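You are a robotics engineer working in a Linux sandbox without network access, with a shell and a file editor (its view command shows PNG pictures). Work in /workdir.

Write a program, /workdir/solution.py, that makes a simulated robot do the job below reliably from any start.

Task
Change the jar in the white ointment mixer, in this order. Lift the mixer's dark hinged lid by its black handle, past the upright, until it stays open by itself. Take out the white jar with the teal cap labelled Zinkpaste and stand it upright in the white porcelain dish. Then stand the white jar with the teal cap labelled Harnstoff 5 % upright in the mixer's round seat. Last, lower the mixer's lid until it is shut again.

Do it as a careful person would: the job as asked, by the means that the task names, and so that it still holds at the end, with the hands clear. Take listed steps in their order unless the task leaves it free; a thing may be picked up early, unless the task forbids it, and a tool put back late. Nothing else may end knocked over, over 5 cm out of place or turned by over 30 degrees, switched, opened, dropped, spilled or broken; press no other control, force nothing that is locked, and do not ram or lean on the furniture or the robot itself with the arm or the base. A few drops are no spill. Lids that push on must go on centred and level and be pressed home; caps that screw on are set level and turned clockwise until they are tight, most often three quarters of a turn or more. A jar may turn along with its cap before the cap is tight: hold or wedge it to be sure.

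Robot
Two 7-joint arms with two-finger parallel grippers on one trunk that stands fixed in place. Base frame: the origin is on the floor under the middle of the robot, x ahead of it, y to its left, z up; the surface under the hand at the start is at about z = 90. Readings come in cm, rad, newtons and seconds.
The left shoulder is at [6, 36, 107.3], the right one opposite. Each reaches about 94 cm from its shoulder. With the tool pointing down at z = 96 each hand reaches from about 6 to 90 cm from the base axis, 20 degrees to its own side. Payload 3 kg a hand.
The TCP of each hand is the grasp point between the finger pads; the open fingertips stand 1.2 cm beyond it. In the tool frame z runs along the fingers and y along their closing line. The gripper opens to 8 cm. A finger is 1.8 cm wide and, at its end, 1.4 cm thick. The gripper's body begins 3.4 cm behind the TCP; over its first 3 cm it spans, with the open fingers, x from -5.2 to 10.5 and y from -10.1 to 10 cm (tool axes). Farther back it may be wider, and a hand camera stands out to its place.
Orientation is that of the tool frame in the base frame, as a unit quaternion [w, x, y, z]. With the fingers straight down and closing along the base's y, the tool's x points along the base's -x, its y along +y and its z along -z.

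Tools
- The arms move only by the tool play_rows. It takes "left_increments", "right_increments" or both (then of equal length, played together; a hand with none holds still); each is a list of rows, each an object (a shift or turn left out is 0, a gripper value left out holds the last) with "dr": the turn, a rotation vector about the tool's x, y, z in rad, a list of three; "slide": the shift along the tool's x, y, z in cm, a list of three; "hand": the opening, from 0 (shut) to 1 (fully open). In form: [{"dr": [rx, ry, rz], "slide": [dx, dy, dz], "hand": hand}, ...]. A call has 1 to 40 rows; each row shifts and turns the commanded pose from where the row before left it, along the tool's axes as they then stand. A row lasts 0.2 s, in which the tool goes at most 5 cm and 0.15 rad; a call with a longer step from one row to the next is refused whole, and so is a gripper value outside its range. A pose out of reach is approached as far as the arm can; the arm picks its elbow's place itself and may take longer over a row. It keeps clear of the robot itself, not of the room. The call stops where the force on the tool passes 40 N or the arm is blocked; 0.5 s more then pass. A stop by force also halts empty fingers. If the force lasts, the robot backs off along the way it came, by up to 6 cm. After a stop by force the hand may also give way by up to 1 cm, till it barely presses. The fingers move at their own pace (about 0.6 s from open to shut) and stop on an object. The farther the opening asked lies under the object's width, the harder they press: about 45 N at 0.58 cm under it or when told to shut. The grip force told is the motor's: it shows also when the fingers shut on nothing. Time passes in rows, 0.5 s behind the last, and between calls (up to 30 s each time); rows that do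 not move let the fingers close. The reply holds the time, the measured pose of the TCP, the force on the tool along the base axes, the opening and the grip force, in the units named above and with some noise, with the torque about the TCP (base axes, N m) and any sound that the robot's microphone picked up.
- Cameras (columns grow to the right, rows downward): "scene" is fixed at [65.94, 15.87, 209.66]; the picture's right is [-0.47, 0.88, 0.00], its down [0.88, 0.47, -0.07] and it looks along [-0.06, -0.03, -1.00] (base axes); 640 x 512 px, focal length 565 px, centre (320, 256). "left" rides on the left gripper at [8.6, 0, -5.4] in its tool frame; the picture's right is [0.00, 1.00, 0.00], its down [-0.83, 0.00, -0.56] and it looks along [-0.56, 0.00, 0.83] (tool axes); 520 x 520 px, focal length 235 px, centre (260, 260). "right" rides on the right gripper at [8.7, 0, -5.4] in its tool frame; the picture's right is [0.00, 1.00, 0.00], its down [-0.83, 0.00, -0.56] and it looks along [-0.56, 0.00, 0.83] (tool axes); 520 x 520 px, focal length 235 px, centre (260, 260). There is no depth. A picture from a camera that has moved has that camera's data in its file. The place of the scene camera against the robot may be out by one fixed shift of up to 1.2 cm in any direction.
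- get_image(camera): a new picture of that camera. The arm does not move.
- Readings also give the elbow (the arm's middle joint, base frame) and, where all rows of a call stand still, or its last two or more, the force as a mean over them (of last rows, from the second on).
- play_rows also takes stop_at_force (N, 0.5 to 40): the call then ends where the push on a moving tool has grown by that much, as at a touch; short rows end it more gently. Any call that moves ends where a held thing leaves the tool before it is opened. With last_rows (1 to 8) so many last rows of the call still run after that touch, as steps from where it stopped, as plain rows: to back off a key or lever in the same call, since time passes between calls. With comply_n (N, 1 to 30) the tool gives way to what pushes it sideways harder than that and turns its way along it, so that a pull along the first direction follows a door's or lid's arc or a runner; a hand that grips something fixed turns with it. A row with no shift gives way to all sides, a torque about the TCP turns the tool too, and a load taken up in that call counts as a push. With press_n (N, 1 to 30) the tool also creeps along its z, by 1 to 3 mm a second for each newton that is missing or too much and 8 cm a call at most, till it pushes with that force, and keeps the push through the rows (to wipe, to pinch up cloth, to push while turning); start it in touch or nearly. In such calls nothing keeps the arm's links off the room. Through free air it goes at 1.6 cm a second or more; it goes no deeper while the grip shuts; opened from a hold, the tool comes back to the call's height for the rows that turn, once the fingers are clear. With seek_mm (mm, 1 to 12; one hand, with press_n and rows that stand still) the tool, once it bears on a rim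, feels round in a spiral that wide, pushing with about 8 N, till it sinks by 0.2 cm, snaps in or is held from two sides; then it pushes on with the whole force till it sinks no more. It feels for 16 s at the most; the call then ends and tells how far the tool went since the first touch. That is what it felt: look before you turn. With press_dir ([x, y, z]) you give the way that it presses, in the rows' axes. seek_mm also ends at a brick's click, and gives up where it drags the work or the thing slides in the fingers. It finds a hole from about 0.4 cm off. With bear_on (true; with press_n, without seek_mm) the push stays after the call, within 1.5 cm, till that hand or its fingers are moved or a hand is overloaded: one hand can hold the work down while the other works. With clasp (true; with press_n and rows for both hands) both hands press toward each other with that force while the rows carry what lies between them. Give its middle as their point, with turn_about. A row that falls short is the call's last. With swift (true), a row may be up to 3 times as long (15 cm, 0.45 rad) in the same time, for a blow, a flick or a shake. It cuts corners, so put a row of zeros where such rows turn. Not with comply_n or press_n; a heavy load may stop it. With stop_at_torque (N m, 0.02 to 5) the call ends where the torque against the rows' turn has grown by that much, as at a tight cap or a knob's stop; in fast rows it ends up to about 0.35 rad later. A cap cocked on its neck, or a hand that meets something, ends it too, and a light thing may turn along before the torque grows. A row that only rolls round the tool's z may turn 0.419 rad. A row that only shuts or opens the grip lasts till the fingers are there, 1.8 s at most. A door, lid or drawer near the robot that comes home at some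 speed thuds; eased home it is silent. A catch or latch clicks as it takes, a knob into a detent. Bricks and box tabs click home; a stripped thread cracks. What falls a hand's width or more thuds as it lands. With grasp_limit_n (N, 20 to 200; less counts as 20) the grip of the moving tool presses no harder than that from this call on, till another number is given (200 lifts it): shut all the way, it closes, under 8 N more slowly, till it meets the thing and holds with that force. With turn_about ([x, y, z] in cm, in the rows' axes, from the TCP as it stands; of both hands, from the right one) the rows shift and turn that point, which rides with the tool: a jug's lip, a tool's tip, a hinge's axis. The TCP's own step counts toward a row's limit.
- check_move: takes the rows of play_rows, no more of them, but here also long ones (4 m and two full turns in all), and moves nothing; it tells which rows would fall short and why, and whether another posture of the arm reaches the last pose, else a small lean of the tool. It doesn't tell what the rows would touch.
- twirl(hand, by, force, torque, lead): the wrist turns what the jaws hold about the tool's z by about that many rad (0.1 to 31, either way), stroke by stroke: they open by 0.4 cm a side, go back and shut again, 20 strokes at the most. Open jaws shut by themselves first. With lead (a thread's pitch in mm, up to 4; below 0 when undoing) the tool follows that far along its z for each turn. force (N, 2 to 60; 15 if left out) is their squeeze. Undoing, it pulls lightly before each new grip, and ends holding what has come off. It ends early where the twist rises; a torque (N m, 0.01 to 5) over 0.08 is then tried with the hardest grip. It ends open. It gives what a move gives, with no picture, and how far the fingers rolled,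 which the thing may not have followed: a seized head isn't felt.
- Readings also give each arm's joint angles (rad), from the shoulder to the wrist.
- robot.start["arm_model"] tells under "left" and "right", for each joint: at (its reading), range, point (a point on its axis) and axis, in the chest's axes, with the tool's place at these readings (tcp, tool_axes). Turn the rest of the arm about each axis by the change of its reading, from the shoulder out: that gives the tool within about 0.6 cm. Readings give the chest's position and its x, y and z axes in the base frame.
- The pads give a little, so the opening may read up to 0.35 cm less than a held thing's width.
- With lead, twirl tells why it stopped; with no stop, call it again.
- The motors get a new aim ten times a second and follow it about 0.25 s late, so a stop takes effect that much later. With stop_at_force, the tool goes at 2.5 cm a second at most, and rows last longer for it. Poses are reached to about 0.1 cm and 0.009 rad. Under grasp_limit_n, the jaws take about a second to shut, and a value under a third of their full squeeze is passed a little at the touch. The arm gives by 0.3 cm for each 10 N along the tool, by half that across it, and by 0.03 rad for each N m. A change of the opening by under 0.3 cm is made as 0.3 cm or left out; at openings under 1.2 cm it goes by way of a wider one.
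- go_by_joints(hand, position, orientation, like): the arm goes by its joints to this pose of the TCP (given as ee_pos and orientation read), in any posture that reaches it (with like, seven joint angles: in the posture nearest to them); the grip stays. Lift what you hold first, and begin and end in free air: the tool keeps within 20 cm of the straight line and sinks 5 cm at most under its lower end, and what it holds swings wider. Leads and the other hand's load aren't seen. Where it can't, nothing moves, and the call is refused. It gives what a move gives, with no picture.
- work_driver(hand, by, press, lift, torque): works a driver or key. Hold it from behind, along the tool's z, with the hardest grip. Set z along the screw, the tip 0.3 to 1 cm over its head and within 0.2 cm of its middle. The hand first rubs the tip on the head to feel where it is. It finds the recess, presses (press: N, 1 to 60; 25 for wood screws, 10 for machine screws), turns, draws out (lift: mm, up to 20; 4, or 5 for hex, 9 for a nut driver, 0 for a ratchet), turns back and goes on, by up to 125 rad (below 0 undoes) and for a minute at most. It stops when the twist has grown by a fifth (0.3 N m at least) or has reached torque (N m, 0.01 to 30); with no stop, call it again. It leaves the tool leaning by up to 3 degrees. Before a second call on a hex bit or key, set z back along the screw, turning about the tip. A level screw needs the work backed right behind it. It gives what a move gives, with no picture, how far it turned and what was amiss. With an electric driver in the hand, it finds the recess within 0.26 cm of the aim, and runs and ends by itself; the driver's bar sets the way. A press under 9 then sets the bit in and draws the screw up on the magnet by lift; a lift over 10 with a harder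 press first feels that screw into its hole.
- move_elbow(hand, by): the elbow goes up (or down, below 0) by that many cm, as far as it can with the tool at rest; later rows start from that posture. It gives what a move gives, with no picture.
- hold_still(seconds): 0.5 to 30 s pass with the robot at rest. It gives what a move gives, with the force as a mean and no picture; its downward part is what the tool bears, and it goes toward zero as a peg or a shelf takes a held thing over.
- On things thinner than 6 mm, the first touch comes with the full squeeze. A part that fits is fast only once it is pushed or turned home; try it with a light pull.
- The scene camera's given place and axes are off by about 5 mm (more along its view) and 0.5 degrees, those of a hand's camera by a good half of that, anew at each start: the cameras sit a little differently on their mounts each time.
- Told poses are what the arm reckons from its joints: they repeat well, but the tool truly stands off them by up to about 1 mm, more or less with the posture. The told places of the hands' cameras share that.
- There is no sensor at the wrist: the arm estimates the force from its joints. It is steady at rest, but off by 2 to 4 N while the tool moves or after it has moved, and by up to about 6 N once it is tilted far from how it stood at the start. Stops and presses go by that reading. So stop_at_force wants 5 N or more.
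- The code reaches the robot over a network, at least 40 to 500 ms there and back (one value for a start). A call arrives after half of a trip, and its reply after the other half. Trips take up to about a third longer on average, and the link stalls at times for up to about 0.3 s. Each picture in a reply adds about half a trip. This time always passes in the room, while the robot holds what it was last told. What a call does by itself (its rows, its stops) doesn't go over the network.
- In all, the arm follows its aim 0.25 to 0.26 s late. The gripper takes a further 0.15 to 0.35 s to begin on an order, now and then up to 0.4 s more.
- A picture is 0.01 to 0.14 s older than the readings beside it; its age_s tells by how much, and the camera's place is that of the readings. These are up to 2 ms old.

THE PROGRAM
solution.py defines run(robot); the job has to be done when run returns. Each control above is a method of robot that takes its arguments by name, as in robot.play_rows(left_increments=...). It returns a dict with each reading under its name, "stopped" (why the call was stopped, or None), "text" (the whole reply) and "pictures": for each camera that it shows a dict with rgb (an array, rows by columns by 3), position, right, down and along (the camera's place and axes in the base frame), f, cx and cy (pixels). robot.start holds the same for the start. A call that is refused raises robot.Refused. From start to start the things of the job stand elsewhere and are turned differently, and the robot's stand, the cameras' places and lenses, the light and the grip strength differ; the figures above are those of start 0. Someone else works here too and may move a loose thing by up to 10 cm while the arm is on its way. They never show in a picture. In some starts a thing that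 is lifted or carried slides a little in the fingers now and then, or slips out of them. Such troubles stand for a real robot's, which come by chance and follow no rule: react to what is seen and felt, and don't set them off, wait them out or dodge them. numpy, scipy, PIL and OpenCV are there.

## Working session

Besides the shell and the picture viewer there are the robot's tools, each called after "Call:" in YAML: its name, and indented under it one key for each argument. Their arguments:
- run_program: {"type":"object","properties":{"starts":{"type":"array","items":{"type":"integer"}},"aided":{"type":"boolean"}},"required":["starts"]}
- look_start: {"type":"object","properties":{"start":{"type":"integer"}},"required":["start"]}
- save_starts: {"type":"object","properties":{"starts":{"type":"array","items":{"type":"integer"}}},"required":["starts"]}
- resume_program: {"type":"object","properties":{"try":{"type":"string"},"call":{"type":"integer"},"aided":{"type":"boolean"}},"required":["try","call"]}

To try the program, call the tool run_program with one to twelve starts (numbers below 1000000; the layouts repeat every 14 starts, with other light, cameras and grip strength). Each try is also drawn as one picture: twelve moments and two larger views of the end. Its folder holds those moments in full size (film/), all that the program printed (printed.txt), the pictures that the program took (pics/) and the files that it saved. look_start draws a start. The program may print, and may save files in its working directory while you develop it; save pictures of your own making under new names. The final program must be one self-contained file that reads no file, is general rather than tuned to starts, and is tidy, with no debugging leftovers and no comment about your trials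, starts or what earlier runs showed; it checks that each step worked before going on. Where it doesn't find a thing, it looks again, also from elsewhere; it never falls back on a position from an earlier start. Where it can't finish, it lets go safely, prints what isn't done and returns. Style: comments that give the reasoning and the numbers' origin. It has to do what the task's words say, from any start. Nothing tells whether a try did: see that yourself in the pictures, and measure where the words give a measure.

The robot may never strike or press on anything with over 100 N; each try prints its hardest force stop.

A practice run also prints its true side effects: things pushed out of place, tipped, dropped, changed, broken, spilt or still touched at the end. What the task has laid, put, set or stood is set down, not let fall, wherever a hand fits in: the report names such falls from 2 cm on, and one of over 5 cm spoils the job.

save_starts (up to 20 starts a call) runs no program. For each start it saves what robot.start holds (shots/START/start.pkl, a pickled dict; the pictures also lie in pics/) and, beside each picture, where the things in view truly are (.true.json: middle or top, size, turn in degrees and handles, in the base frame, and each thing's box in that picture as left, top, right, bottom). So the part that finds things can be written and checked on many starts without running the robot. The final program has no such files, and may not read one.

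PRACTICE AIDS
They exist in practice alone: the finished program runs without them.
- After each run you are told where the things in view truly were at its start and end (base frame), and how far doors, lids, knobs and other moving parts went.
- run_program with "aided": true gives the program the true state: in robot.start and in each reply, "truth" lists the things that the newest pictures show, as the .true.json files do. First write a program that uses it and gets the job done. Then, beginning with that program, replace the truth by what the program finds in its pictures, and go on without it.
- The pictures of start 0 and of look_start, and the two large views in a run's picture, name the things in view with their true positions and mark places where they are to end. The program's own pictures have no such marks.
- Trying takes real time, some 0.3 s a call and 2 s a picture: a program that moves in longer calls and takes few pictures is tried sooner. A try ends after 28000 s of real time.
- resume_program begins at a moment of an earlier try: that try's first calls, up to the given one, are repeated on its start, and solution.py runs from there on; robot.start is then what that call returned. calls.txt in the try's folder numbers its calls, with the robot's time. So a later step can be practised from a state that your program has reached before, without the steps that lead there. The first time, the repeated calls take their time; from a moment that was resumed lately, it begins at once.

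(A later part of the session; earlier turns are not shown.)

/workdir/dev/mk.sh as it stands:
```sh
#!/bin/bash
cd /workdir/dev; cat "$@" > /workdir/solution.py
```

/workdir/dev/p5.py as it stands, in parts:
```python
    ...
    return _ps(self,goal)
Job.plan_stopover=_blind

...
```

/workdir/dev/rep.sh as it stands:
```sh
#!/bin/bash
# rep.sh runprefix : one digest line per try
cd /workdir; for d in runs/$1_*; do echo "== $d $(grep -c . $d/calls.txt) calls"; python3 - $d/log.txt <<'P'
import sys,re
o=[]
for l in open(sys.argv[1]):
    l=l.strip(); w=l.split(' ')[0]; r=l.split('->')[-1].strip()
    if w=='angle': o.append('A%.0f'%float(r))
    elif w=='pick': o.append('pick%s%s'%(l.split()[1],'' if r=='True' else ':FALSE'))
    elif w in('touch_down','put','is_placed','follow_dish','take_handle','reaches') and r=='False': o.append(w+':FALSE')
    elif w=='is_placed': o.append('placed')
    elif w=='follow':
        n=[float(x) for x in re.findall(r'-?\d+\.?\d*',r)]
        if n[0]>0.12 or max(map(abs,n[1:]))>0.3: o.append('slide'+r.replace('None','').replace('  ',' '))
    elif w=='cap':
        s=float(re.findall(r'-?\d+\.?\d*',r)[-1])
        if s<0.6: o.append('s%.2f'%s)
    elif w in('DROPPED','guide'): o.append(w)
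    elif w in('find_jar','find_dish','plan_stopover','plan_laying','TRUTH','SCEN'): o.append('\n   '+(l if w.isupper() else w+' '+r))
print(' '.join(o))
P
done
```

```bash
cd /workdir; dev/rep.sh 040; grep -n "stopped\|heard\|DROPPED" runs/040_start26/log.txt | head -20
```

```text
== runs/040_start12 231 calls
A-0 A100 pick(35) placed pick(10) 
   SCEN bench 232.0166781871396 [53.3   0.04 89.98] DROPPED 
   find_jar None [ 51.87  -3.79  92.94  68.74 -58.09] 
   SCEN blind [-32.15 -17.23 -15.5 ] 41.60538386390268 0 s0.00 pick(90 
   find_jar None [ 53.89  10.69  93.01 -59.31  67.69] 
   plan_stopover None 
   plan_laying (0 ([64.72 -1.77 93.26] R)) s0.00 pick(90 
   find_jar None [ 60.44   1.94  92.93 -48.77 -75.64] 
   plan_stopover (-75 [53.44 -4.96 89.98]) pick(-75) 
   find_jar None [53.23 -0.03 97.49  0.    0.  ] pick(10) slide -1.00 [-0.01 2.02 -0.77] slide -1.00 [ 0.01 2.09 -0.89] slide -1.00 [-0.7  2.83 -0.14] touch_down:FALSE slide -1.00 [-0.84 2.9 -0.32] slide -1.00 [-0.57 2.65 0.15] slide -1.00 [-0.78 2.94 0.22] touch_down:FALSE slide -1.00 [-0.82 2.86 -0.25] slide -1.00 [-0.61 2.73 0.21] slide -1.00 [-0.82 2.93 0.21] touch_down:FALSE slide -1.00 [-0.82 2.91 -0.22] slide -1.00 [-0.49 2.57 0.19] slide -1.00 [-0.81 2.99 0.13] touch_down:FALSE slide -1.00 [-0.82 2.92 -0.2 ] put:FALSE slide -1.00 [-0.61 2.76 0.06] slide -1.00 [-0.71 2.83 0.28] slide -1.00 [-1.64 3.73 1.04] 
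   find_jar None [52.57 -0.64 97.49  0.    0.  ] pick(10) placed placed A100 guide A71 A-0
== runs/040_start26 155 calls
A0 A100 pick(30) placed pick(10) 
   SCEN bench 217.43930712422173 [56.66 -0.08 89.87] DROPPED 
   find_jar None [ 53.32  -2.89  92.86  52.25 -73.28] 
   SCEN blind [-33.55 -14.93 -15.5 ] 9.64322450019618 0 s0.00 pick(90 DROPPED 
   find_jar None [ 52.03  -1.11  92.85  50.93 -74.21] 
   plan_stopover (-65 [53.41 58.93 89.87]) pick(-65) 
   find_jar None [52.99 58.7  97.44  0.    0.  ] pick(10) placed placed A100 guide A72 A-0
== runs/040_start5 185 calls
A-0 A100 pick(10) placed pick(10) 
   SCEN bench 82.21332492369402 [56.29 54.02 89.99] DROPPED 
   find_jar None [ 56.59  58.59  92.92 -89.58   8.68] 
   SCEN blind [-33.22 -12.81 -15.5 ] -63.37724902284954 90 s0.12 pick(90 
   find_jar None [51.01 13.4  92.9  80.45 40.35] 
   plan_stopover None 
   plan_laying (90 ([52.65  2.76 93.11] R)) s0.25 pick(90 
   find_jar None [ 50.22   5.99  92.91 -49.19 -75.37] 
   plan_stopover (-65 [53.49 56.02 89.99]) pick(-65) 
   find_jar None [52.58 56.86 97.47  0.    0.  ] pick(10) placed placed A100 guide A72 A-0
42:    t64 l [81.16 -9.61 96.33] w 5.89 F [-1.8, -0.6, 1.9] q6 0.559 stopped in row 18 (left hand): TOUCH
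71:DROPPED
90:    t126 l [ 57.27   0.74 110.73] w 0.0 F [-1.9, -0.2, 0.1] q6 1.108 stopped in row 5 (left hand): the held thing left the tool; the commanded pose is now the measured one heard: thud
92:DROPPED
117:    t170 l [52.65 58.47 96.41] w 5.86 F [-1.8, -0.5, 0.9] q6 2.039 stopped in row 18 (left hand): TOUCH
143:    t204 l [ 71.25  24.91 106.84] w 5.91 F [-0.6, 0.2, 0.5] q6 0.929 stopped in row 19 (left hand): TOUCH
174:    t262 l [ 62.36  24.82 112.59] w 0.0 F [-0.4, 1.0, 8.0] q6 0.166  heard: click
```

View /workdir/runs/040_start12/film.png

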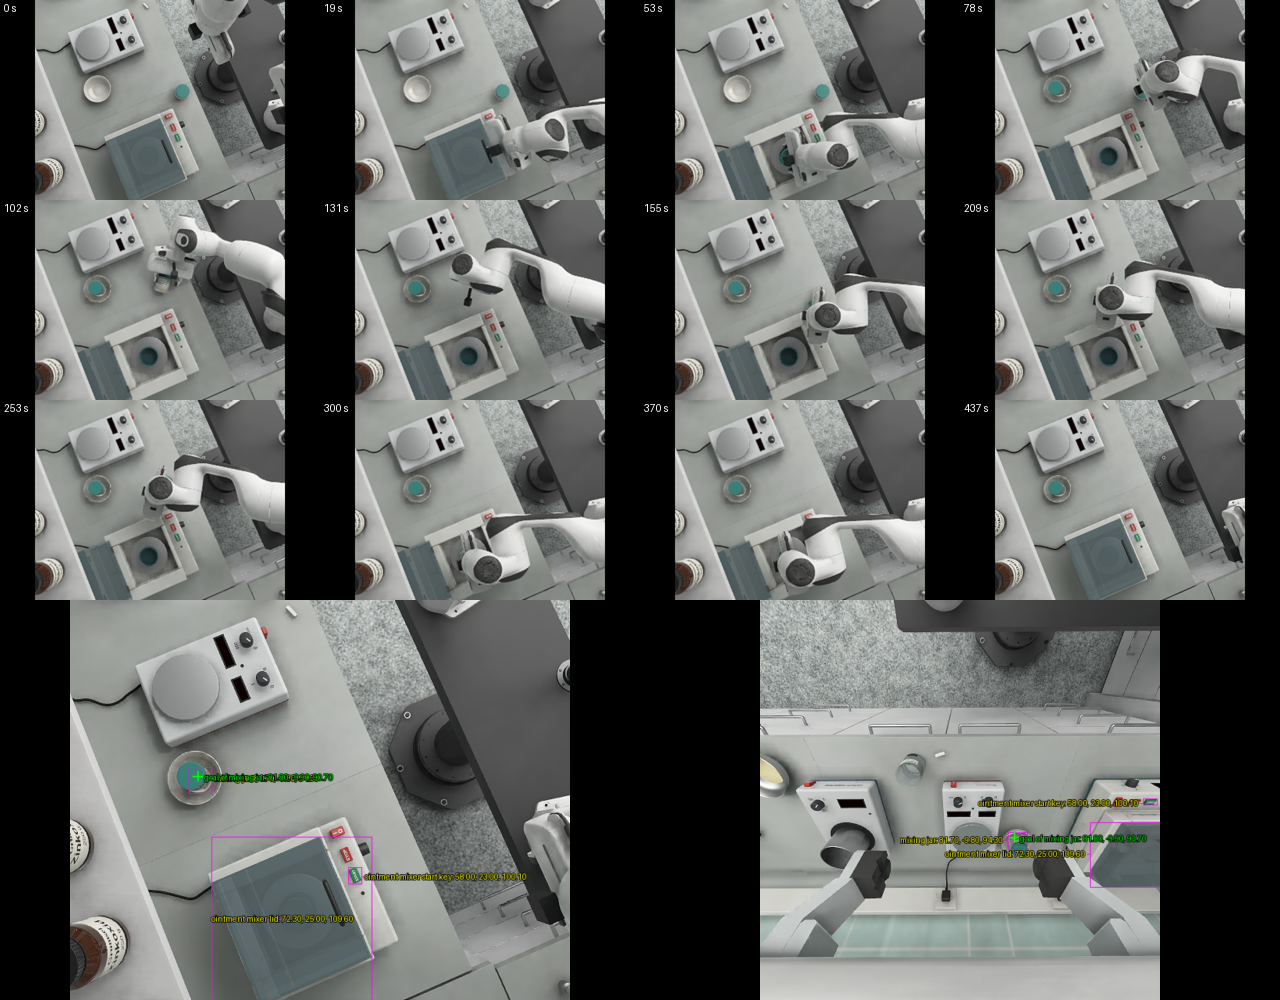

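```bash
cd /workdir; sed -n 78,94p runs/040_start26/log.txt | cut -c1-190; echo; grep -n "pick (10)\|touch_down" runs/040_start12/log.txt | cut -c1-100; awk '/pick \(10\)/{c++} c==2' runs/040_start12/log.txt | tail -n +100 | head -5 >/dev/null; n=$(grep -n "pick (10)" runs/040_start12/log.txt | sed -n 2p | cut -d: -f1); sed -n "$((n-6)),$((n+40))p" runs/040_start12/log.txt | cut -c1-170
```

```text
make_out_jar ([53.68 -2.21 94.87] 89.87) -> [ 53.32  -2.89  92.86  52.25 -73.28] 
find_jar () -> None [ 53.32  -2.89  92.86  52.25 -73.28]
SCEN blind [-33.55 -14.93 -15.5 ] 9.64322450019618 0
    t116 l [ 57.12   0.79 102.03] w 7.99 F [-1.2, -0.2, 0.7] q6 0.922 
cap [ 53.32  -2.89  92.86  52.25 -73.28] -> ([ 53.32  -2.91  92.87  52.18 -73.33] [0.97 1.   1.   0.97])
    t118 l [57.43  0.44 97.71] w 7.99 F [-1.2, -0.3, 0.1] q6 0.822 
cap [ 53.32  -2.91  92.87  52.18 -73.33] -> ([ 53.33  -2.92  92.89  52.26 -73.27] [0.99 1.   0.97 0.97 0.89])
    t121 l [57.66  0.19 93.17] w 7.99 F [-1.3, 1.5, 1.9] q6 0.731 
cap [ 53.33  -2.92  92.89  52.26 -73.27] -> ([ 53.31  -2.89  92.86  52.19 -73.32] [0.96 1.   1.   0.  ])
    t123 l [57.68  0.2  93.2 ] w 5.86 F [-2.4, -0.3, 2.0] q6 0.73 
pick (90 0) -> True 
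    t125 l [ 57.34   0.84 102.19] w 5.86 F [-1.0, -1.0, -2.0] q6 0.915 
    t126 l [ 57.27   0.74 110.73] w 0.0 F [-1.9, -0.2, 0.1] q6 1.108 stopped in row 5 (left hand): the held thing left the tool; the commanded pose is now the measured one heard: thud
    t128 l [ 57.29   0.74 110.7 ] w 0.0 F [-1.8, -0.2, -0.2] q6 1.108 
DROPPED
    t129 l [ 57.29   0.74 110.7 ] w 7.97 F [-1.7, -0.3, -0.2] q6 1.108 
    t131 l [ 56.77   1.35 119.69] w 7.97 F [-0.4, 0.5, 0.2] q6 1.323 

43:touch_down ([81.51 -9.68 96.54] R) -> True 
61:pick (10) -> True 
93:touch_down ([50.19  6.82 93.26] R) -> True 
116:touch_down ([64.72 -1.77 93.26] R) -> True 
142:touch_down ([53.42 -3.32 96.5 ] R) -> True 
160:pick (10) -> True 
169:touch_down ([ 70.81  25.17 109.7 ] R) -> False 
177:touch_down ([ 70.58  25.21 109.9 ] R) -> False 
185:touch_down ([ 70.54  25.22 109.9 ] R) -> False 
193:touch_down ([ 70.59  25.21 109.93] R) -> False 
201:touch_down ([52.96  0.8  98.09] R) -> True 
219:pick (10) -> True 
227:touch_down ([ 71.42  25.02 106.78] R) -> True 
cap [53.23 -0.03 97.49  0.    0.  ] -> ([53.25 -0.08 97.41  0.    0.  ] [1.])
    t265 l [53.18 -0.04 99.45] w 8.01 F [0.8, -0.9, 3.0] q6 0.703 
cap [53.25 -0.08 97.41  0.    0.  ] -> ([53.24 -0.08 97.45  0.    0.  ] [1.   0.99])
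    t268 l [53.24 -0.03 95.1 ] w 8.01 F [1.4, -0.9, 2.4] q6 0.6 
cap [53.24 -0.08 97.45  0.    0.  ] -> ([53.2  -0.04 97.5   0.    0.  ] [0.85])
    t270 l [53.24 -0.03 95.14] w 5.77 F [1.6, -1.0, 2.8] q6 0.6 
pick (10) -> True 
    t273 l [ 53.19  -0.04 102.22] w 5.85 F [2.2, -0.6, 0.2] q6 0.771 
follow  -> None -1.00 [-0.01  2.02 -0.77]
    t278 l [ 71.56  25.11 117.65] w 5.88 F [-0.5, -1.1, 1.2] q6 1.398 
follow  -> None -1.00 [ 0.01  2.09 -0.89]
    t280 l [ 71.72  24.99 113.15] w 5.88 F [1.4, -2.4, 2.7] q6 1.318 
follow  -> None -1.00 [-0.7   2.83 -0.14]
    t284 l [ 71.48  25.18 111.27] w 5.88 F [2.3, -2.1, 0.4] q6 1.187 stopped in row 9 (left hand): TOUCH
    t285 l [ 71.4   25.08 111.3 ] w 5.88 F [1.8, -1.3, 0.0] q6 1.164 stopped in row 3 (left hand): TOUCH
touch_down ([ 70.81  25.17 109.7 ] R) -> False 
follow  -> None -1.00 [-0.84  2.9  -0.32]
    t287 l [ 70.7   25.15 118.66] w 5.88 F [1.6, -1.8, 1.0] q6 1.29 
follow  -> None -1.00 [-0.57  2.65  0.15]
    t290 l [ 70.81  25.2  114.24] w 5.88 F [1.4, -3.0, 2.2] q6 1.058 
follow  -> None -1.00 [-0.78  2.94  0.22]
    t294 l [ 70.81  25.26 111.39] w 5.88 F [0.9, -1.3, 2.9] q6 0.977 stopped in row 13 (left hand): TOUCH
    t295 l [ 70.79  25.29 111.39] w 5.88 F [1.2, -1.3, 4.2] q6 0.974 stopped in row 3 (left hand): TOUCH
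touch_down ([ 70.58  25.21 109.9 ] R) -> False 
follow  -> None -1.00 [-0.82  2.86 -0.25]
    t298 l [ 70.66  25.14 118.68] w 5.88 F [0.7, -1.2, 0.0] q6 1.267 
follow  -> None -1.00 [-0.61  2.73  0.21]
    t300 l [ 70.75  25.12 114.34] w 5.88 F [1.3, -1.3, 1.9] q6 1.038 
follow  -> None -1.00 [-0.82  2.93  0.21]
    t304 l [ 70.72  25.15 111.49] w 5.88 F [2.6, -1.5, 2.4] q6 0.972 stopped in row 12 (left hand): TOUCH
    t305 l [ 70.75  25.22 111.45] w 5.88 F [3.0, -2.2, 2.4] q6 0.965 stopped in row 3 (left hand): TOUCH
touch_down ([ 70.54  25.22 109.9 ] R) -> False 
follow  -> None -1.00 [-0.82  2.91 -0.22]
    t308 l [ 70.69  25.09 118.73] w 5.88 F [1.6, -1.3, 1.7] q6 1.283 
follow  -> None -1.00 [-0.49  2.57  0.19]
    t310 l [ 70.9   25.21 114.19] w 5.88 F [0.3, -1.7, 1.8] q6 1.037 
follow  -> None -1.00 [-0.81  2.99  0.13]
    t314 l [ 70.9   25.25 111.4 ] w 5.88 F [0.8, -0.2, 3.7] q6 0.986 stopped in row 12 (left hand): TOUCH
    t315 l [ 70.87  25.28 111.4 ] w 5.88 F [1.4, -0.8, 3.8] q6 0.984 stopped in row 3 (left hand): TOUCH
touch_down ([ 70.59  25.21 109.93] R) -> False 
follow  -> None -1.00 [-0.82  2.92 -0.2 ]
put (. None) -> False 
    t321 l [ 52.57   0.51 107.06] w 5.88 F [1.2, -0.8, 1.7] q6 0.908 
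follow  -> None -1.00 [-0.61  2.76  0.06]
    t324 l [ 52.93   0.66 102.5 ] w 5.88 F [0.5, -0.5, 1.9] q6 0.761 
follow  -> None -1.00 [-0.71  2.83  0.28]
    t329 l [52.95  0.76 97.36] w 5.88 F [-0.1, -0.3, 2.0] q6 0.618 stopped in row 19 (left hand): TOUCH
```

```bash
cd /workdir/dev; cp p1.py p1_v4.py; cp p2.py p2_v4.py; sed -e "s/^MODES=.*/MODES=['well','dish','seat','moved']/" -e "s/^Job.plan_stopover=_blind//" p5.py > p6.py; ./mk.sh p1.py p2.py p3.py p6.py
```

```text
(no output)
```

Call:
run_program:
  starts: [3,8,13]

```text
start 3: the program ran to its end; ended at 123 s after 66 calls; force stops 0; side effects: cream jar tipped; cream jar was dropped, not set down; picture: runs/041_start3/film.png
truly, at the start (base frame, cm): ointment mixer lid middle [72.3, 25.0, 109.6], turned to -0.0 degrees (shut 0.0, open 100.0); catch dish top [68.2, -3.4, 90.7], turned 50.0 degrees; mixing jar middle [48.0, 6.0, 93.6], turned -90.0 degrees
truly, at the end (base frame, cm): ointment mixer lid middle [89.5, 25.0, 115.8], turned to 100.0 degrees (shut 0.0, open 100.0); mixing jar middle [87.6, -3.3, 93.0], turned -87.0 degrees; catch dish top [68.1, -3.4, 90.7], turned 50.0 degrees; mixing jar middle [48.0, 6.0, 93.6], turned -90.0 degrees; mixer cup seat top [71.5, 25.0, 101.7], turned -91.0 degrees; porcelain dish middle [68.1, -3.4, 92.1], turned 50.0 degrees; ointment mixer power switch middle [57.9, 13.5, 100.3], turned to -12.0 degrees (shut -12.0, open 12.0); lid middle [90.8, -3.1, 93.0], turned -87.0 degrees; ointment mixer stop key middle [58.0, 18.5, 100.1], slid to -0.0 (shut 0.0, open 0.2); mixer cup middle [71.5, 25.0, 101.4], turned to -1.1 degrees (shut 0.0, open 360.0); hotplate stirrer heat dial middle [59.5, -23.3, 98.0], turned to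 0.0 degrees (shut 0.0, open 240.0); ointment mixer middle [70.0, 25.0, 97.5], turned -90.0 degrees; lid middle [48.0, 6.0, 96.8], turned -90.0 degrees; ointment mixer start key middle [58.0, 23.0, 100.1], slid to -0.0 (shut 0.0, open 0.2); ointment mixer cord middle [95.6, 11.5, 92.6]; hotplate stirrer middle [70.0, -28.0, 94.2], turned -90.0 degrees
truly, parts that move: ointment mixer lid turns from 0 (shut) to 100 (open) degrees: -0 at the start, -0 to 100 on the way, 100 at the end; ointment mixer stop key slides from 0 (shut) to 2 (open) mm: -0 at the start, -0 to -0 on the way, -0 at the end; ointment mixer start key slides from 0 (shut) to 2 (open) mm: -0 at the start, -0 to -0 on the way, -0 at the end; ointment mixer power switch turns from -12 (shut) to 12 (open) degrees: -12 at the start, -12 to -12 on the way, -12 at the end; ointment mixer time dial turns from 0 (shut) to 180 (open) degrees: 0 at the start, 0 to 0 on the way, 0 at the end; making bench first unit first drawer slides from 0 (shut) to 430 (open) mm: 0 at the start, 0 to 0 on the way, 0 at the end; mixer cup turns from 0 (shut) to 360 (open) degrees: 0 at the start, -1.1 to 1.6 on the way, -1.1 at the end; hotplate stirrer heat dial turns from 0 (shut) to 240 (open) degrees: 0 at the start, 0 to 0 on the way, 0 at the end
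The jar slipped from the fingers.
The jar slipped from the fingers.
Stopped: the jar cannot be fetched from where it is. Not done: stand the Zinkpaste jar in the dish; stand the Harnstoff jar in the seat; shut the lid.

start 8: the program ran to its end; ended at 263 s after 207 calls; force stops 1, the hardest at 40 N; side effects: cream jar tipped; picture: runs/041_start8/film.png
truly, at the start (base frame, cm): ointment mixer lid middle [72.3, 30.0, 109.6], turned to -0.0 degrees (shut 0.0, open 100.0); catch dish top [84.7, 1.7, 90.7], turned 106.0 degrees; mixing jar middle [48.0, 11.0, 93.6], turned -90.0 degrees
truly, at the end (base frame, cm): ointment mixer lid middle [89.5, 30.0, 115.8], turned to 100.0 degrees (shut 0.0, open 100.0); mixing jar middle [70.5, 29.7, 106.8], turned -90.0 degrees; catch dish top [84.7, 1.7, 90.7], turned 106.0 degrees; mixing jar middle [61.1, -9.0, 93.0], turned -120.0 degrees; hotplate stirrer heat dial middle [59.5, -18.3, 98.0], turned to 0.0 degrees (shut 0.0, open 240.0); hotplate stirrer speed dial middle [59.5, -27.7, 98.0], turned to 0.0 degrees (shut 0.0, open 240.0); lid middle [58.4, -7.4, 93.0], turned -120.0 degrees; hotplate stirrer power switch middle [55.2, -29.0, 94.4], turned to -12.0 degrees (shut -12.0, open 12.0); hotplate stirrer middle [70.0, -23.0, 94.2], turned -90.0 degrees; stirring bar middle [47.0, -33.0, 90.4], turned -70.0 degrees; glass beaker middle [50.0, -41.0, 94.6], turned -90.0 degrees; ointment mixer power switch middle [57.9, 18.5, 100.3], turned to -12.0 degrees (shut -12.0, open 12.0); ointment mixer stop key middle [58.0, 23.5, 100.1], slid to -0.0 (shut 0.0, open 0.2); porcelain dish middle [84.7, 1.7, 92.1], turned 106.0 degrees; ointment mixer time dial middle [54.0, 24.0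, 96.0], turned to 0.0 degrees (shut 0.0, open 180.0); ointment mixer start key middle [58.0, 28.0, 100.1], slid to -0.0 (shut 0.0, open 0.2)
truly, parts that move: ointment mixer lid turns from 0 (shut) to 100 (open) degrees: -0 at the start, -0 to 100 on the way, 100 at the end; ointment mixer stop key slides from 0 (shut) to 2 (open) mm: -0 at the start, -0 to -0 on the way, -0 at the end; ointment mixer start key slides from 0 (shut) to 2 (open) mm: -0 at the start, -0 to -0 on the way, -0 at the end; ointment mixer power switch turns from -12 (shut) to 12 (open) degrees: -12 at the start, -12 to -12 on the way, -12 at the end; ointment mixer time dial turns from 0 (shut) to 180 (open) degrees: 0 at the start, 0 to 0 on the way, 0 at the end; making bench first unit first drawer slides from 0 (shut) to 430 (open) mm: 0 at the start, 0 to 0 on the way, 0 at the end; mixer cup turns from 0 (shut) to 360 (open) degrees: -0 at the start, -0 to -0 on the way, -0 at the end; hotplate stirrer heat dial turns from 0 (shut) to 240 (open) degrees: 0 at the start, 0 to 0 on the way, 0 at the end
The jar slipped from the fingers.
The jar slipped from the fingers.
t214 [58.7  -8.96 99.17] stopped in row 5 (left hand): the force on the tool passed its limit at 40 N (the readings are from 
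Stopped: the jar does not stay in its place. Not done: stand the Zinkpaste jar in the dish; stand the Harnstoff jar in the seat; shut the lid.

start 13: the program ran to its end; ended at 433 s after 228 calls; force stops 0; side effects: none; picture: runs/041_start13/film.png
truly, at the start (base frame, cm): ointment mixer lid middle [72.3, 25.0, 109.6], turned to -0.0 degrees (shut 0.0, open 100.0); catch dish top [70.0, -4.6, 90.7], turned -143.0 degrees; mixing jar middle [48.0, 6.0, 93.6], turned -90.0 degrees; lid middle [48.0, 6.0, 96.8], turned -90.0 degrees; ointment mixer power switch middle [57.9, 13.5, 100.3], turned to -12.0 degrees (shut -12.0, open 12.0)
truly, at the end (base frame, cm): ointment mixer lid middle [72.3, 25.0, 109.6], turned to -0.0 degrees (shut 0.0, open 100.0); mixing jar middle [69.3, -4.7, 94.3], turned -134.0 degrees; catch dish top [69.4, -4.8, 90.7], turned -143.0 degrees; ointment mixer start key middle [58.0, 23.0, 100.1], slid to -0.0 (shut 0.0, open 0.2)
truly, parts that move: ointment mixer lid turns from 0 (shut) to 100 (open) degrees: -0 at the start, -0 to 100 on the way, -0 at the end; ointment mixer power switch turns from -12 (shut) to 12 (open) degrees: -12 at the start, -12 to -12 on the way, -12 at the end; ointment mixer stop key slides from 0 (shut) to 2 (open) mm: -0 at the start, -0 to -0 on the way, -0 at the end; ointment mixer start key slides from 0 (shut) to 2 (open) mm: -0 at the start, -0 to -0 on the way, -0 at the end; ointment mixer time dial turns from 0 (shut) to 180 (open) degrees: 0 at the start, 0 to 0 on the way, 0 at the end; making bench first unit first drawer slides from 0 (shut) to 430 (open) mm: 0 at the start, 0 to 0 on the way, 0 at the end; mixer cup turns from 0 (shut) to 360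 (open) degrees: 0 at the start, -0.3 to 0.1 on the way, -0.3 at the end; hotplate stirrer heat dial turns from 0 (shut) to 240 (open) degrees: 0 at the start, 0 to 0 on the way, 0 at the end
The jar slipped from the fingers.
The jar slipped from the fingers.
The jar slipped from the fingers.
The jar is changed and the lid is shut.
```

```bash
cd /workdir; dev/rep.sh 041; grep -v "^    t" runs/041_start8/log.txt | cut -c1-170 | head -70
```

```text
== runs/041_start13 228 calls

   SCEN moved the dish [-7.58 -4.67  0.  ] 
   SCEN moved the Harnstoff jar [ 8.02 -4.83  0.  ] A-0 A100 pick(10) 
   SCEN well [-1.09 -1.12  0.  ] DROPPED 
   find_jar None [ 74.31  27.85 109.3  -34.58  33.79] 
   plan_stopover (25 [58.42 -4.99 90.01]) pick(25) 
   SCEN dish [2.18 2.91 0.  ] DROPPED 
   find_jar None [ 49.89 -10.49  92.92  30.55 -84.66] 
   plan_stopover (-65 [53.52 55.02 90.01]) pick(-65) 
   find_jar None [52.34 54.98 97.5   0.    0.  ] pick(10) 
   find_dish None follow_dish:FALSE placed s0.00 pick(10):FALSE 
   find_jar None [48.08  5.96 97.5   0.    0.  ] pick(10) 
   SCEN seat [-3.54  1.32  0.  ] DROPPED 
   find_jar None [ 62.13  28.2  108.97 -13.99 -50.76] 
   plan_stopover (10 [53.44  3.02 90.01]) pick(10) 
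   find_jar None [53.33  2.96 97.49  0.    0.  ] pick(10) placed placed A100 guide A71 A-0
== runs/041_start3 66 calls

   SCEN moved the dish [9.71 1.05 0.  ] 
   SCEN moved the Harnstoff jar [ 2.21 -4.33  0.  ] A-0 A100 pick(25) 
   SCEN well [-1.13 -1.61  0.  ] DROPPED 
   find_jar None [ 73.47  28.15 109.52 -36.86  23.09] 
   plan_stopover (25 [53.61 -4.95 90.09]) pick(25) 
   SCEN dish [-4.04 -1.46  0.  ] DROPPED 
   find_jar None [91.65 -2.88 93.04 -9.59 89.49] 
   plan_stopover None
== runs/041_start8 207 calls

   SCEN moved the dish [-0.81  2.48  0.  ] 
   SCEN moved the Harnstoff jar [-1.63 -7.95  0.  ] A-0 A100 pick(35) 
   SCEN well [1.57 0.41 0.  ] DROPPED 
   find_jar None [48.02 10.96 97.53  0.    0.  ] pick(35) 
   SCEN dish [-1.8   3.34  0.  ] DROPPED 
   find_jar None [ 57.75  -7.12  92.95 -44.81 -78.05] 
   plan_stopover (-75 [53.47  4.02 90.01]) pick(-75):FALSE 
   find_jar None [ 57.78  -7.13  92.94 -44.58 -78.19] 
   plan_stopover (-75 [53.47  4.02 90.01]) pick(-75):FALSE 
   find_jar None [ 57.75  -7.13  92.99 -44.68 -78.13] 
   plan_stopover (-75 [53.47  4.02 90.01]) pick(-75):FALSE 
   find_jar None [ 57.77  -7.14  92.94 -44.72 -78.1 ] 
   plan_stopover (-75 [53.47  4.02 90.01]) pick(-75):FALSE 
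   find_jar None [ 57.75  -7.12  92.97 -44.66 -78.14] 
   plan_stopover (-75 [53.47  4.02 90.01]) pick(-75):FALSE 
   find_jar None [ 57.74  -7.12  92.98 -44.59 -78.18] 
   plan_stopover (-75 [53.47  4.02 90.01]) pick(-75):FALSE 
   find_jar None [ 57.75  -7.11  92.96 -44.84 -78.03] 
   plan_stopover (-75 [53.47  4.02 90.01]) pick(-75):FALSE 
   find_jar None [ 57.76  -7.12  92.97 -44.99 -77.95] 
   plan_stopover (-75 [53.47  4.02 90.01]) pick(-75):FALSE 
   find_jar None [ 57.76  -7.11  92.93 -44.79 -78.07]
refined  -> ([ 83.56  29.84 105.5    0.1 ] [1.   0.91 1.   1.   1.  ]) 
refined  -> ([ 83.44  29.95 105.48  -0.03] [0.97 0.9  1.   1.   1.  ]) 
refined  -> ([ 83.52  29.95 105.47  -0.07] [1.   0.88 1.   1.   1.  ]) 
refined  -> ([ 83.48  29.94 105.47  -0.13] [1.   0.89 1.   1.   1.  ]) 
refined  -> ([ 83.51  29.98 105.51  -0.08] [1.   0.86 1.   1.   1.  ]) 
search ((. . . .) . the dish) -> [84.53  1.49 90.72] 
SCEN moved the dish [-0.81  2.48  0.  ]
search ((. . . .) . the Harnstoff jar) -> [48.03 11.   97.53] 
SCEN moved the Harnstoff jar [-1.63 -7.95  0.  ]
angle () -> -0.04 
take_handle (-0.04) -> True 
lift (-0.04 92.00) -> None 
angle () -> 99.52 
cap [ 71.51  30.   109.24   0.     0.  ] -> ([ 71.53  30.03 109.3    0.     0.  ] [0.99])
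cap [ 71.53  30.03 109.3    0.     0.  ] -> ([ 71.51  30.03 109.32   0.     0.  ] [0.99 0.99])
cap [ 71.51  30.03 109.32   0.     0.  ] -> ([ 71.46  30.04 109.26   0.     0.  ] [0.8])
pick (35) -> True 
follow  -> None -1.00 [ 0.03 -0.    0.  ]
SCEN well [1.57 0.41 0.  ]
DROPPED
carry (left 35 . .) -> False 
make_out_jar ([ 70.35  28.1  106.71] 101.71) -> None 
make_out_jar ([48.67 12.4  95.01] 90.01) -> [48.02 10.96 97.53  0.    0.  ] 
find_jar () -> None [48.02 10.96 97.53  0.    0.  ]
cap [48.02 10.96 97.53  0.    0.  ] -> ([48.01 10.94 97.58  0.    0.  ] [0.98])
cap [48.01 10.94 97.58  0.    0.  ] -> ([48.   10.96 97.57  0.    0.  ] [0.96 0.91])
cap [48.   10.96 97.57  0.    0.  ] -> ([48.05 10.89 97.53  0.    0.  ] [0.81])
pick (35) -> True 
follow  -> None -1.00 [0.04 0.01 0.  ]
SCEN dish [-1.8   3.34  0.  ]
DROPPED
carry (left 35 . .) -> False 
make_out_jar ([57.52 -8.54 95.01] 90.01) -> [ 57.75  -7.12  92.95 -44.81 -78.05] 
find_jar () -> None [ 57.75  -7.12  92.95 -44.81 -78.05]
reaches  -> True 
plan_stopover ([83.73  3.98 90.72]) -> (-75 [53.47  4.02 90.01]) 
cap [ 57.75  -7.12  92.95 -44.81 -78.05] -> ([ 57.77  -7.1   92.94 -45.03 -77.93] [0.97 0.93 1.   0.95])
cap [ 57.77  -7.1   92.94 -45.03 -77.93] -> ([ 57.75  -7.1   92.98 -44.68 -78.12] [0.99 0.93 1.   0.99 0.93])
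pick (-75) -> False 
carry (left -75 .) -> False 
make_out_jar ([57.31 -7.21 95.01] 90.01) -> [ 57.78  -7.13  92.94 -44.58 -78.19] 
find_jar () -> None [ 57.78  -7.13  92.94 -44.58 -78.19]
reaches  -> True 
plan_stopover ([83.73  3.98 90.72]) -> (-75 [53.47  4.02 90.01]) 
cap [ 57.78  -7.13  92.94 -44.58 -78.19] -> ([ 57.78  -7.11  92.96 -44.83 -78.04] [0.91 0.93 1.   0.98])
cap [ 57.78  -7.11  92.96 -44.83 -78.04] -> ([ 57.78  -7.11  92.96 -44.84 -78.04] [0.9  0.93 1.   0.98 0.93])
pick (-75) -> False 
carry (left -75 .) -> False 
make_out_jar ([57.32 -7.2  95.01] 90.01) -> [ 57.75  -7.13  92.99 -44.68 -78.13] 
find_jar () -> None [ 57.75  -7.13  92.99 -44.68 -78.13]
reaches  -> True 
plan_stopover ([83.73  3.98 90.72]) -> (-75 [53.47  4.02 90.01]) 
cap [ 57.75  -7.13  92.99 -44.68 -78.13] -> ([ 57.76  -7.11  92.97 -44.86 -78.02] [0.93 0.93 1.   0.98])
cap [ 57.76  -7.11  92.97 -44.86 -78.02] -> ([ 57.75  -7.1   92.98 -44.41 -78.28] [0.93 0.93 1.   0.99 0.95])
pick (-75) -> False 
carry (left -75 .) -> False 
make_out_jar ([57.3  -7.26 95.01] 90.01) -> [ 57.77  -7.14  92.94 -44.72 -78.1 ] 
find_jar () -> None [ 57.77  -7.14  92.94 -44.72 -78.1 ]
reaches  -> True 
plan_stopover ([83.73  3.98 90.72]) -> (-75 [53.47  4.02 90.01]) 
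cap [ 57.77  -7.14  92.94 -44.72 -78.1 ] -> ([ 57.77  -7.12  92.94 -44.76 -78.08] [0.9  0.92 1.   0.95])
cap [ 57.77  -7.12  92.94 -44.76 -78.08] -> ([ 57.77  -7.11  92.95 -44.67 -78.13] [0.9  0.93 1.   0.99 0.95])
pick (-75) -> False 
carry (left -75 .) -> False 
make_out_jar ([57.33 -7.24 95.01] 90.01) -> [ 57.75  -7.12  92.97 -44.66 -78.14] 
find_jar () -> None [ 57.75  -7.12  92.97 -44.66 -78.14]
reaches  -> True 
plan_stopover ([83.73  3.98 90.72]) -> (-75 [53.47  4.02 90.01]) 
cap [ 57.75  -7.12  92.97 -44.66 -78.14] -> ([ 57.76  -7.1   92.97 -44.84 -78.03] [0.91 0.93 1.   0.98])
cap [ 57.76  -7.1   92.97 -44.84 -78.03] -> ([ 57.76  -7.09  92.99 -44.74 -78.09] [0.91 0.93 1.   0.99 0.95])
```

View /workdir/runs/041_start8/film.png

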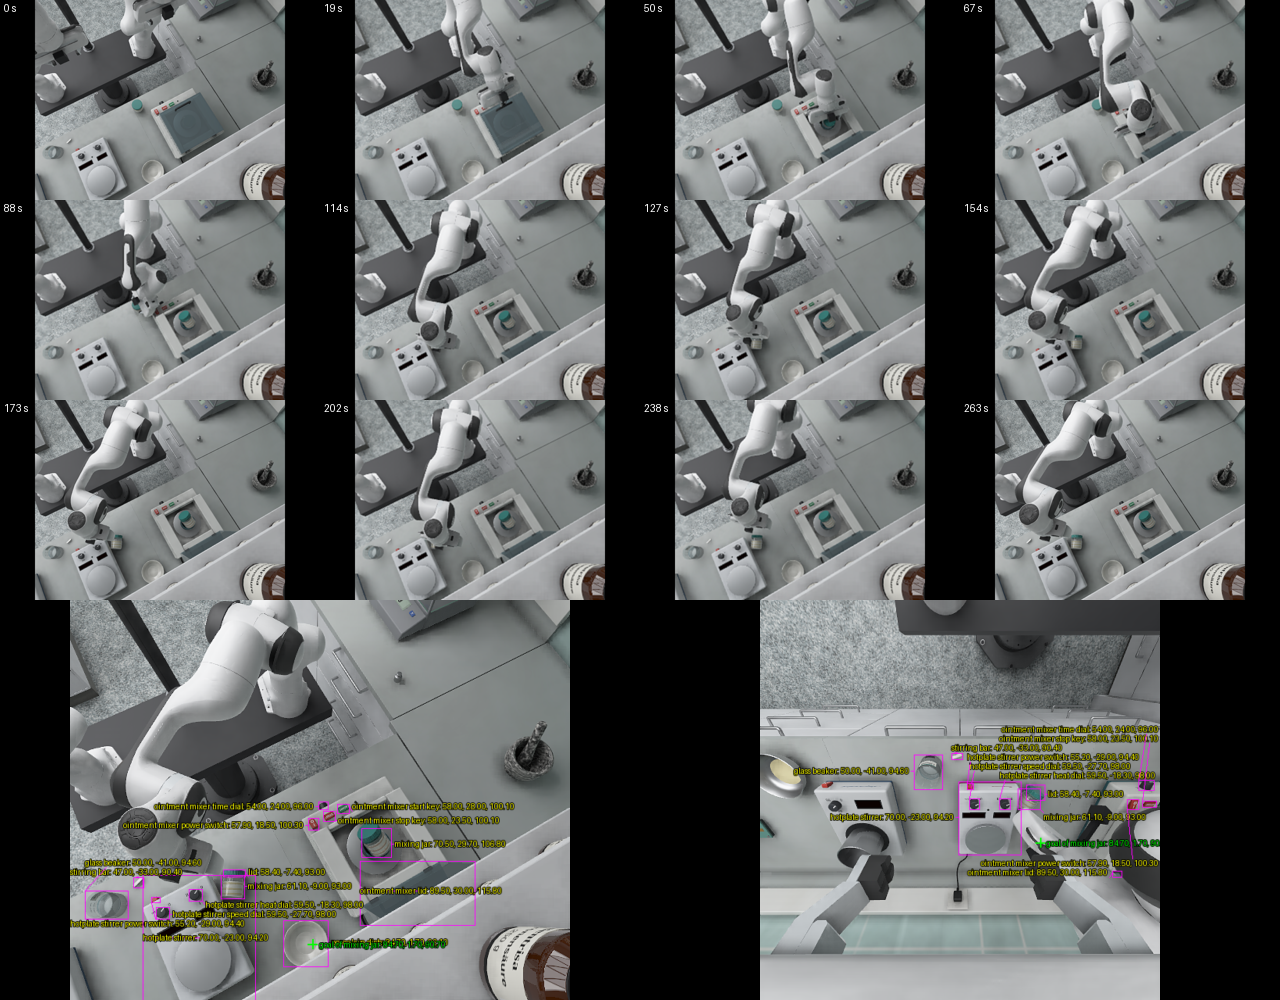

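View /workdir/runs/041_start3/film.png

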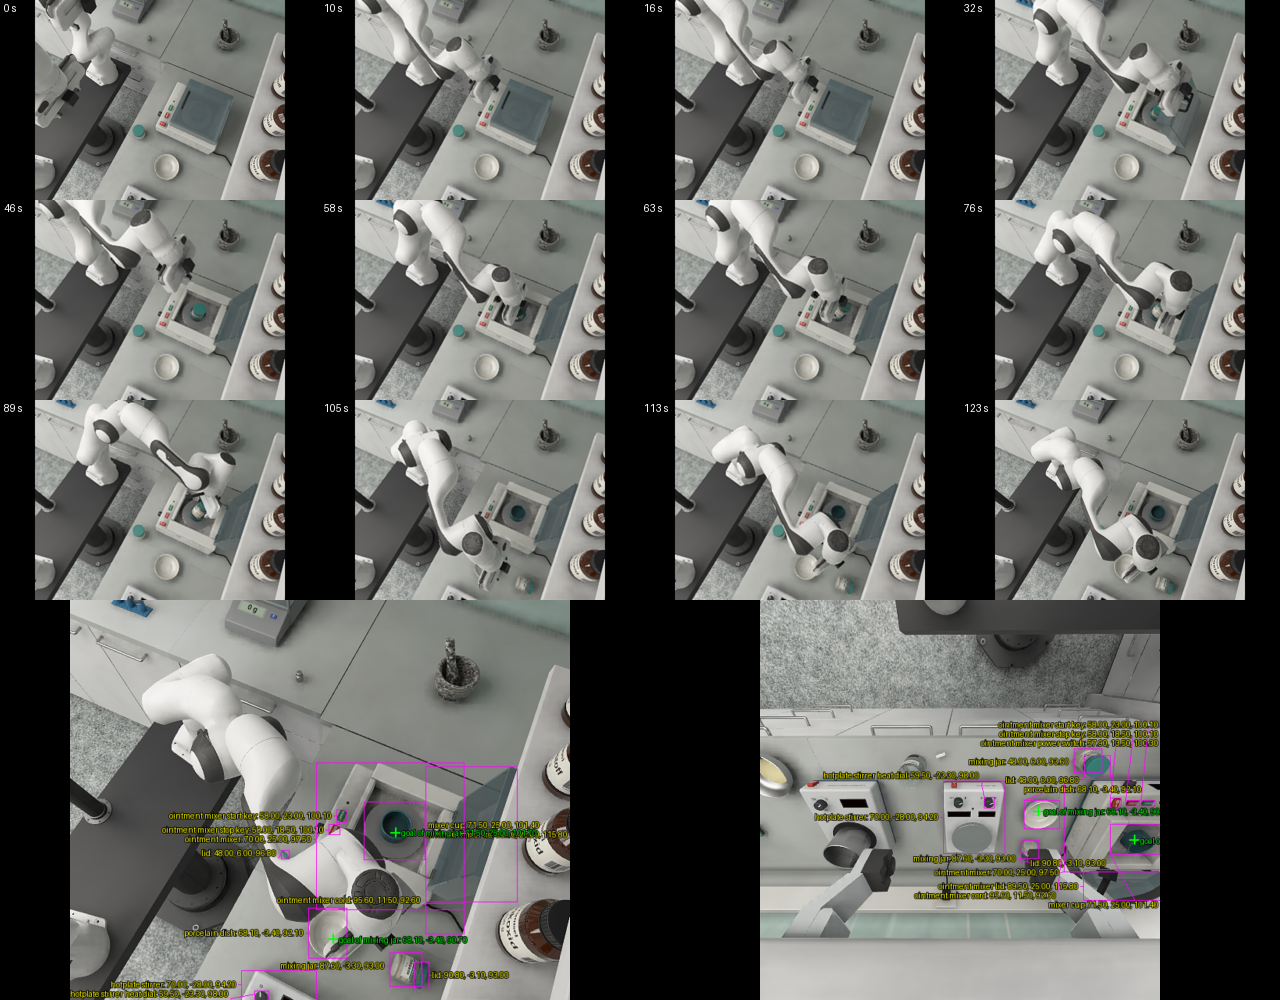

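```bash
cd /workdir; cat dev/t2.py; cat dev/ut.py; ls runs/041_start8/pics | head -60; grep -n "get_image" runs/041_start8/calls.txt | head -20; sed -n '/pick (35) -> True/,/find_jar/p' runs/041_start8/log.txt | head -24 | cut -c1-150; grep -n "TOUCH\|40 N" runs/041_start8/log.txt | cut -c1-170
```

```text
import sys; sys.path.insert(0,'/workdir/dev')
from ut import *
import p1
from p1 import *
np.set_printoptions(precision=2,suppress=True,linewidth=200)
def toolpose(p):
    R=np.column_stack([p['right'],p['down'],p['along']])@CAMERA_AXES.T
    u,_,v=np.linalg.svd(R); R=u@v
    return p['position']-R@CAMERA_AT,R
def views(run,cam='left'):
    fs=sorted(glob.glob(f'/workdir/runs/{run}/pics/*_{cam}.png')); p=load(fs[0]); g=white_gains(p['rgb']); m=find_mount(p,g)
    V={}
    for f in fs:
        p=load(f); v=View(p,g,m); v.rgb=p['rgb']; v.tcp,v.tool=toolpose(p); V[int(f.split('/')[-1][:3])]=v
    return V
if __name__=='__main__':
    V=views('014_start54')
    print({k:np.round(v.tcp[2],1) for k,v in V.items()})
    K=list(V)
    sheet([zoom(V[K[i]].rgb,(130,120,390,440),2,0) for i in (7,8,9,10,16,17,18,19)],4,'/workdir/pics/a.png')
import numpy as np, json, cv2
from PIL import Image, ImageDraw
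def load(path):
    path=path.replace('.png','')
    d=json.load(open(path+'.json'))
    for k in ('position','right','down','along'): d[k]=np.array(d[k],float)
    d['rgb']=np.array(Image.open(path+'.png').convert('RGB'))
    return d
def ray(p,u,v):
    d=p['along']+p['right']*(u-p['cx'])/p['f']+p['down']*(v-p['cy'])/p['f']; return d/np.linalg.norm(d)
def hit(p,u,v,ax,val):
    d=ray(p,u,v); return p['position']+d*(val-p['position'][ax])/d[ax]
def proj(p,X):
    d=np.asarray(X,float)-p['position']; z=d@p['along']
    return np.stack([p['cx']+p['f']*(d@p['right'])/z,p['cy']+p['f']*(d@p['down'])/z],-1)
def tri(obs):
    A=np.zeros((3,3));b=np.zeros(3)
    for p,u,v in obs:
        d=ray(p,u,v);M=np.eye(3)-np.outer(d,d);A+=M;b+=M@p['position']
    return np.linalg.solve(A,b)
def zoom(p,box,k=4,grid=10):
    im=Image.fromarray(p['rgb'] if isinstance(p,dict) else p).crop(box).resize(((box[2]-box[0])*k,(box[3]-box[1])*k),Image.BICUBIC)
    d=ImageDraw.Draw(im)
    if grid:
        for x in range((box[0]//grid+1)*grid,box[2],grid):
            d.line([((x-box[0])*k,0),((x-box[0])*k,6)],fill='yellow')
            if x%(2*grid)==0: d.text(((x-box[0])*k-8,8),str(x),fill='yellow')
        for y in range((box[1]//grid+1)*grid,box[3],grid):
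            d.line([(0,(y-box[1])*k),(6,(y-box[1])*k)],fill='yellow')
            if y%(2*grid)==0: d.text((8,(y-box[1])*k-5),str(y),fill='yellow')
    return im
def sheet(ims,cols,out):
    ims=[Image.fromarray(i) if isinstance(i,np.ndarray) else i for i in ims]
    w=max(i.width for i in ims); h=max(i.height for i in ims)
    im=Image.new('RGB',(w*cols,h*((len(ims)+cols-1)//cols)))
    for j,x in enumerate(ims): im.paste(x,((j%cols)*w,(j//cols)*h))
    im.save(out)
import pickle,glob
def shot(i):
    d=pickle.load(open(f'/workdir/shots/{i}/start.pkl','rb'))
    T={}
    for c in ('scene','left','right'):
        for t in json.load(open(f'/workdir/shots/{i}/pics/000_{c}.true.json'))['things']: T.setdefault(t['name'],t)
    return d,T
def drawfit(outs,x,box=None,k=3):
    v=outs[0].view
    if box is None:
        P=np.vstack([o.view.pixel(o.body(x)) for o in outs if o.view is v]); lo=P.min(0)-15; hi=P.max(0)+15
        box=(int(max(lo[0],0)),int(max(lo[1],0)),int(min(hi[0],v.rgb.shape[1])),int(min(hi[1],v.rgb.shape[0])))
        k=max(1,int(500/max(box[2]-box[0],box[3]-box[1])))
    im=zoom(v.rgb,box,k,0); d=ImageDraw.Draw(im)
    for o in outs:
        if o.view is not v: continue
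        m=o.points(x); r=o.residual(x)
        for q,w,s,rr in zip(m,o.weight,o.seen,r):
            a,b=(q+0.5-box[:2])*k
            d.ellipse([a-1,b-1,a+1,b+1],fill='blue' if not s else 'lime' if w>0.5 and abs(rr)<1.5 else 'red')
    return im
000_left.json
000_left.png
000_right.json
000_right.png
000_scene.json
000_scene.png
003_left.json
003_left.png
006_left.json
006_left.png
008_left.json
008_left.png
010_left.json
010_left.png
023_left.json
023_left.png
025_left.json
025_left.png
027_left.json
027_left.png
030_left.json
030_left.png
032_left.json
032_left.png
034_left.json
034_left.png
042_left.json
042_left.png
044_left.json
044_left.png
046_left.json
046_left.png
049_left.json
049_left.png
050_right.json
050_right.png
052_left.json
052_left.png
055_left.json
055_left.png
057_left.json
057_left.png
060_left.json
060_left.png
062_left.json
062_left.png
065_left.json
065_left.png
067_left.json
067_left.png
070_left.json
070_left.png
080_left.json
080_left.png
081_right.json
081_right.png
084_left.json
084_left.png
086_left.json
086_left.png
3:3 4.6 s get_image
5:5 6.5 s get_image
7:7 8.8 s get_image
9:9 11.1 s get_image
17:17 42.9 s get_image
19:19 45.1 s get_image
21:21 47.2 s get_image
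23:23 50.1 s get_image
25:25 52.4 s get_image
27:27 54.1 s get_image
33:33 60.8 s get_image
35:35 63.5 s get_image
37:37 65.4 s get_image
39:39 67.3 s get_image
40:40 67.9 s get_image
42:42 71.6 s get_image
44:44 75.1 s get_image
46:46 78.0 s get_image
48:48 83.0 s get_image
50:50 85.1 s get_image
pick (35) -> True 
    t54 l [ 71.45  30.12 114.68] w 5.9 F [2.3, 2.0, -0.7] q6 0.443 
follow  -> None -1.00 [ 0.03 -0.    0.  ]
SCEN well [1.57 0.41 0.  ]
    t55 l [ 72.99  30.54 114.74] w 5.9 F [1.3, 0.3, -1.2] q6 0.456 
    t56 l [ 72.98  30.52 114.7 ] w 7.99 F [1.1, 0.5, -0.4] q6 0.454 
    t58 l [ 72.98  30.52 114.69] w 7.99 F [1.2, 0.6, -0.2] q6 0.454 
DROPPED
    t59 l [ 72.98  30.52 114.69] w 7.99 F [1.2, 0.4, -0.4] q6 0.454 
    t60 l [ 73.02  30.47 123.7 ] w 7.99 F [0.8, -0.6, -0.4] q6 0.675 
carry (left 35 . .) -> False 
    t63 l [ 74.13  34.69 116.73] w 7.99 F [0.9, -1.8, 0.0] q6 1.325 
    t65 l [ 66.43  28.64 116.72] w 7.99 F [0.1, -1.5, 1.5] q6 1.232 
    t67 l [ 72.41  20.75 116.74] w 7.99 F [0.9, -0.8, 0.8] q6 1.337 
make_out_jar ([ 70.35  28.1  106.71] 101.71) -> None 
    t71 l [ 54.73  17.05 105.01] w 7.99 F [0.8, 0.0, -0.2] q6 0.895 
    t75 l [ 45.18  14.31 105.03] w 7.99 F [1.4, -1.4, -0.9] q6 0.888 
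    t78 l [ 47.91   4.89 105.01] w 7.99 F [2.4, -0.8, -0.5] q6 0.888 
make_out_jar ([48.67 12.4  95.01] 90.01) -> [48.02 10.96 97.53  0.    0.  ] 
find_jar () -> None [48.02 10.96 97.53  0.    0.  ]
pick (35) -> True 
    t92 l [ 48.07  11.22 102.89] w 5.87 F [0.0, 0.7, 0.0] q6 0.777 
    t93 l [ 47.93  10.95 103.18] w 5.87 F [1.9, -0.4, -0.9] q6 0.764 
follow  -> None -1.00 [0.04 0.01 0.  ]
86:    t127 l [58.85 -8.96 98.91] w 7.96 F [-0.8, 0.0, 4.7] q6 0.719 stopped in row 3 (left hand): TOUCH
101:    t145 l [58.92 -8.91 98.96] w 7.96 F [1.1, 1.0, 2.8] q6 0.726 stopped in row 3 (left hand): TOUCH
116:    t162 l [58.87 -8.86 98.9 ] w 7.92 F [0.2, 2.0, 4.9] q6 0.73 stopped in row 3 (left hand): TOUCH
131:    t180 l [58.86 -8.81 98.89] w 7.92 F [-0.3, 2.8, 3.0] q6 0.726 stopped in row 3 (left hand): TOUCH
146:    t198 l [58.77 -8.9  98.92] w 7.96 F [-1.1, 0.4, 4.9] q6 0.728 stopped in row 3 (left hand): TOUCH
159:    t214 l [58.7  -8.96 99.17] w 7.96 F [0.3, 2.3, 1.6] q6 0.791 stopped in row 5 (left hand): the force on the tool passed its limit at 40 N (the readings are from a
174:    t231 l [58.8  -8.95 98.9 ] w 7.96 F [0.3, -1.3, 0.3] q6 0.731 stopped in row 3 (left hand): TOUCH
189:    t249 l [58.83 -8.94 98.92] w 7.96 F [0.5, 0.5, 0.3] q6 0.723 stopped in row 3 (left hand): TOUCH
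```

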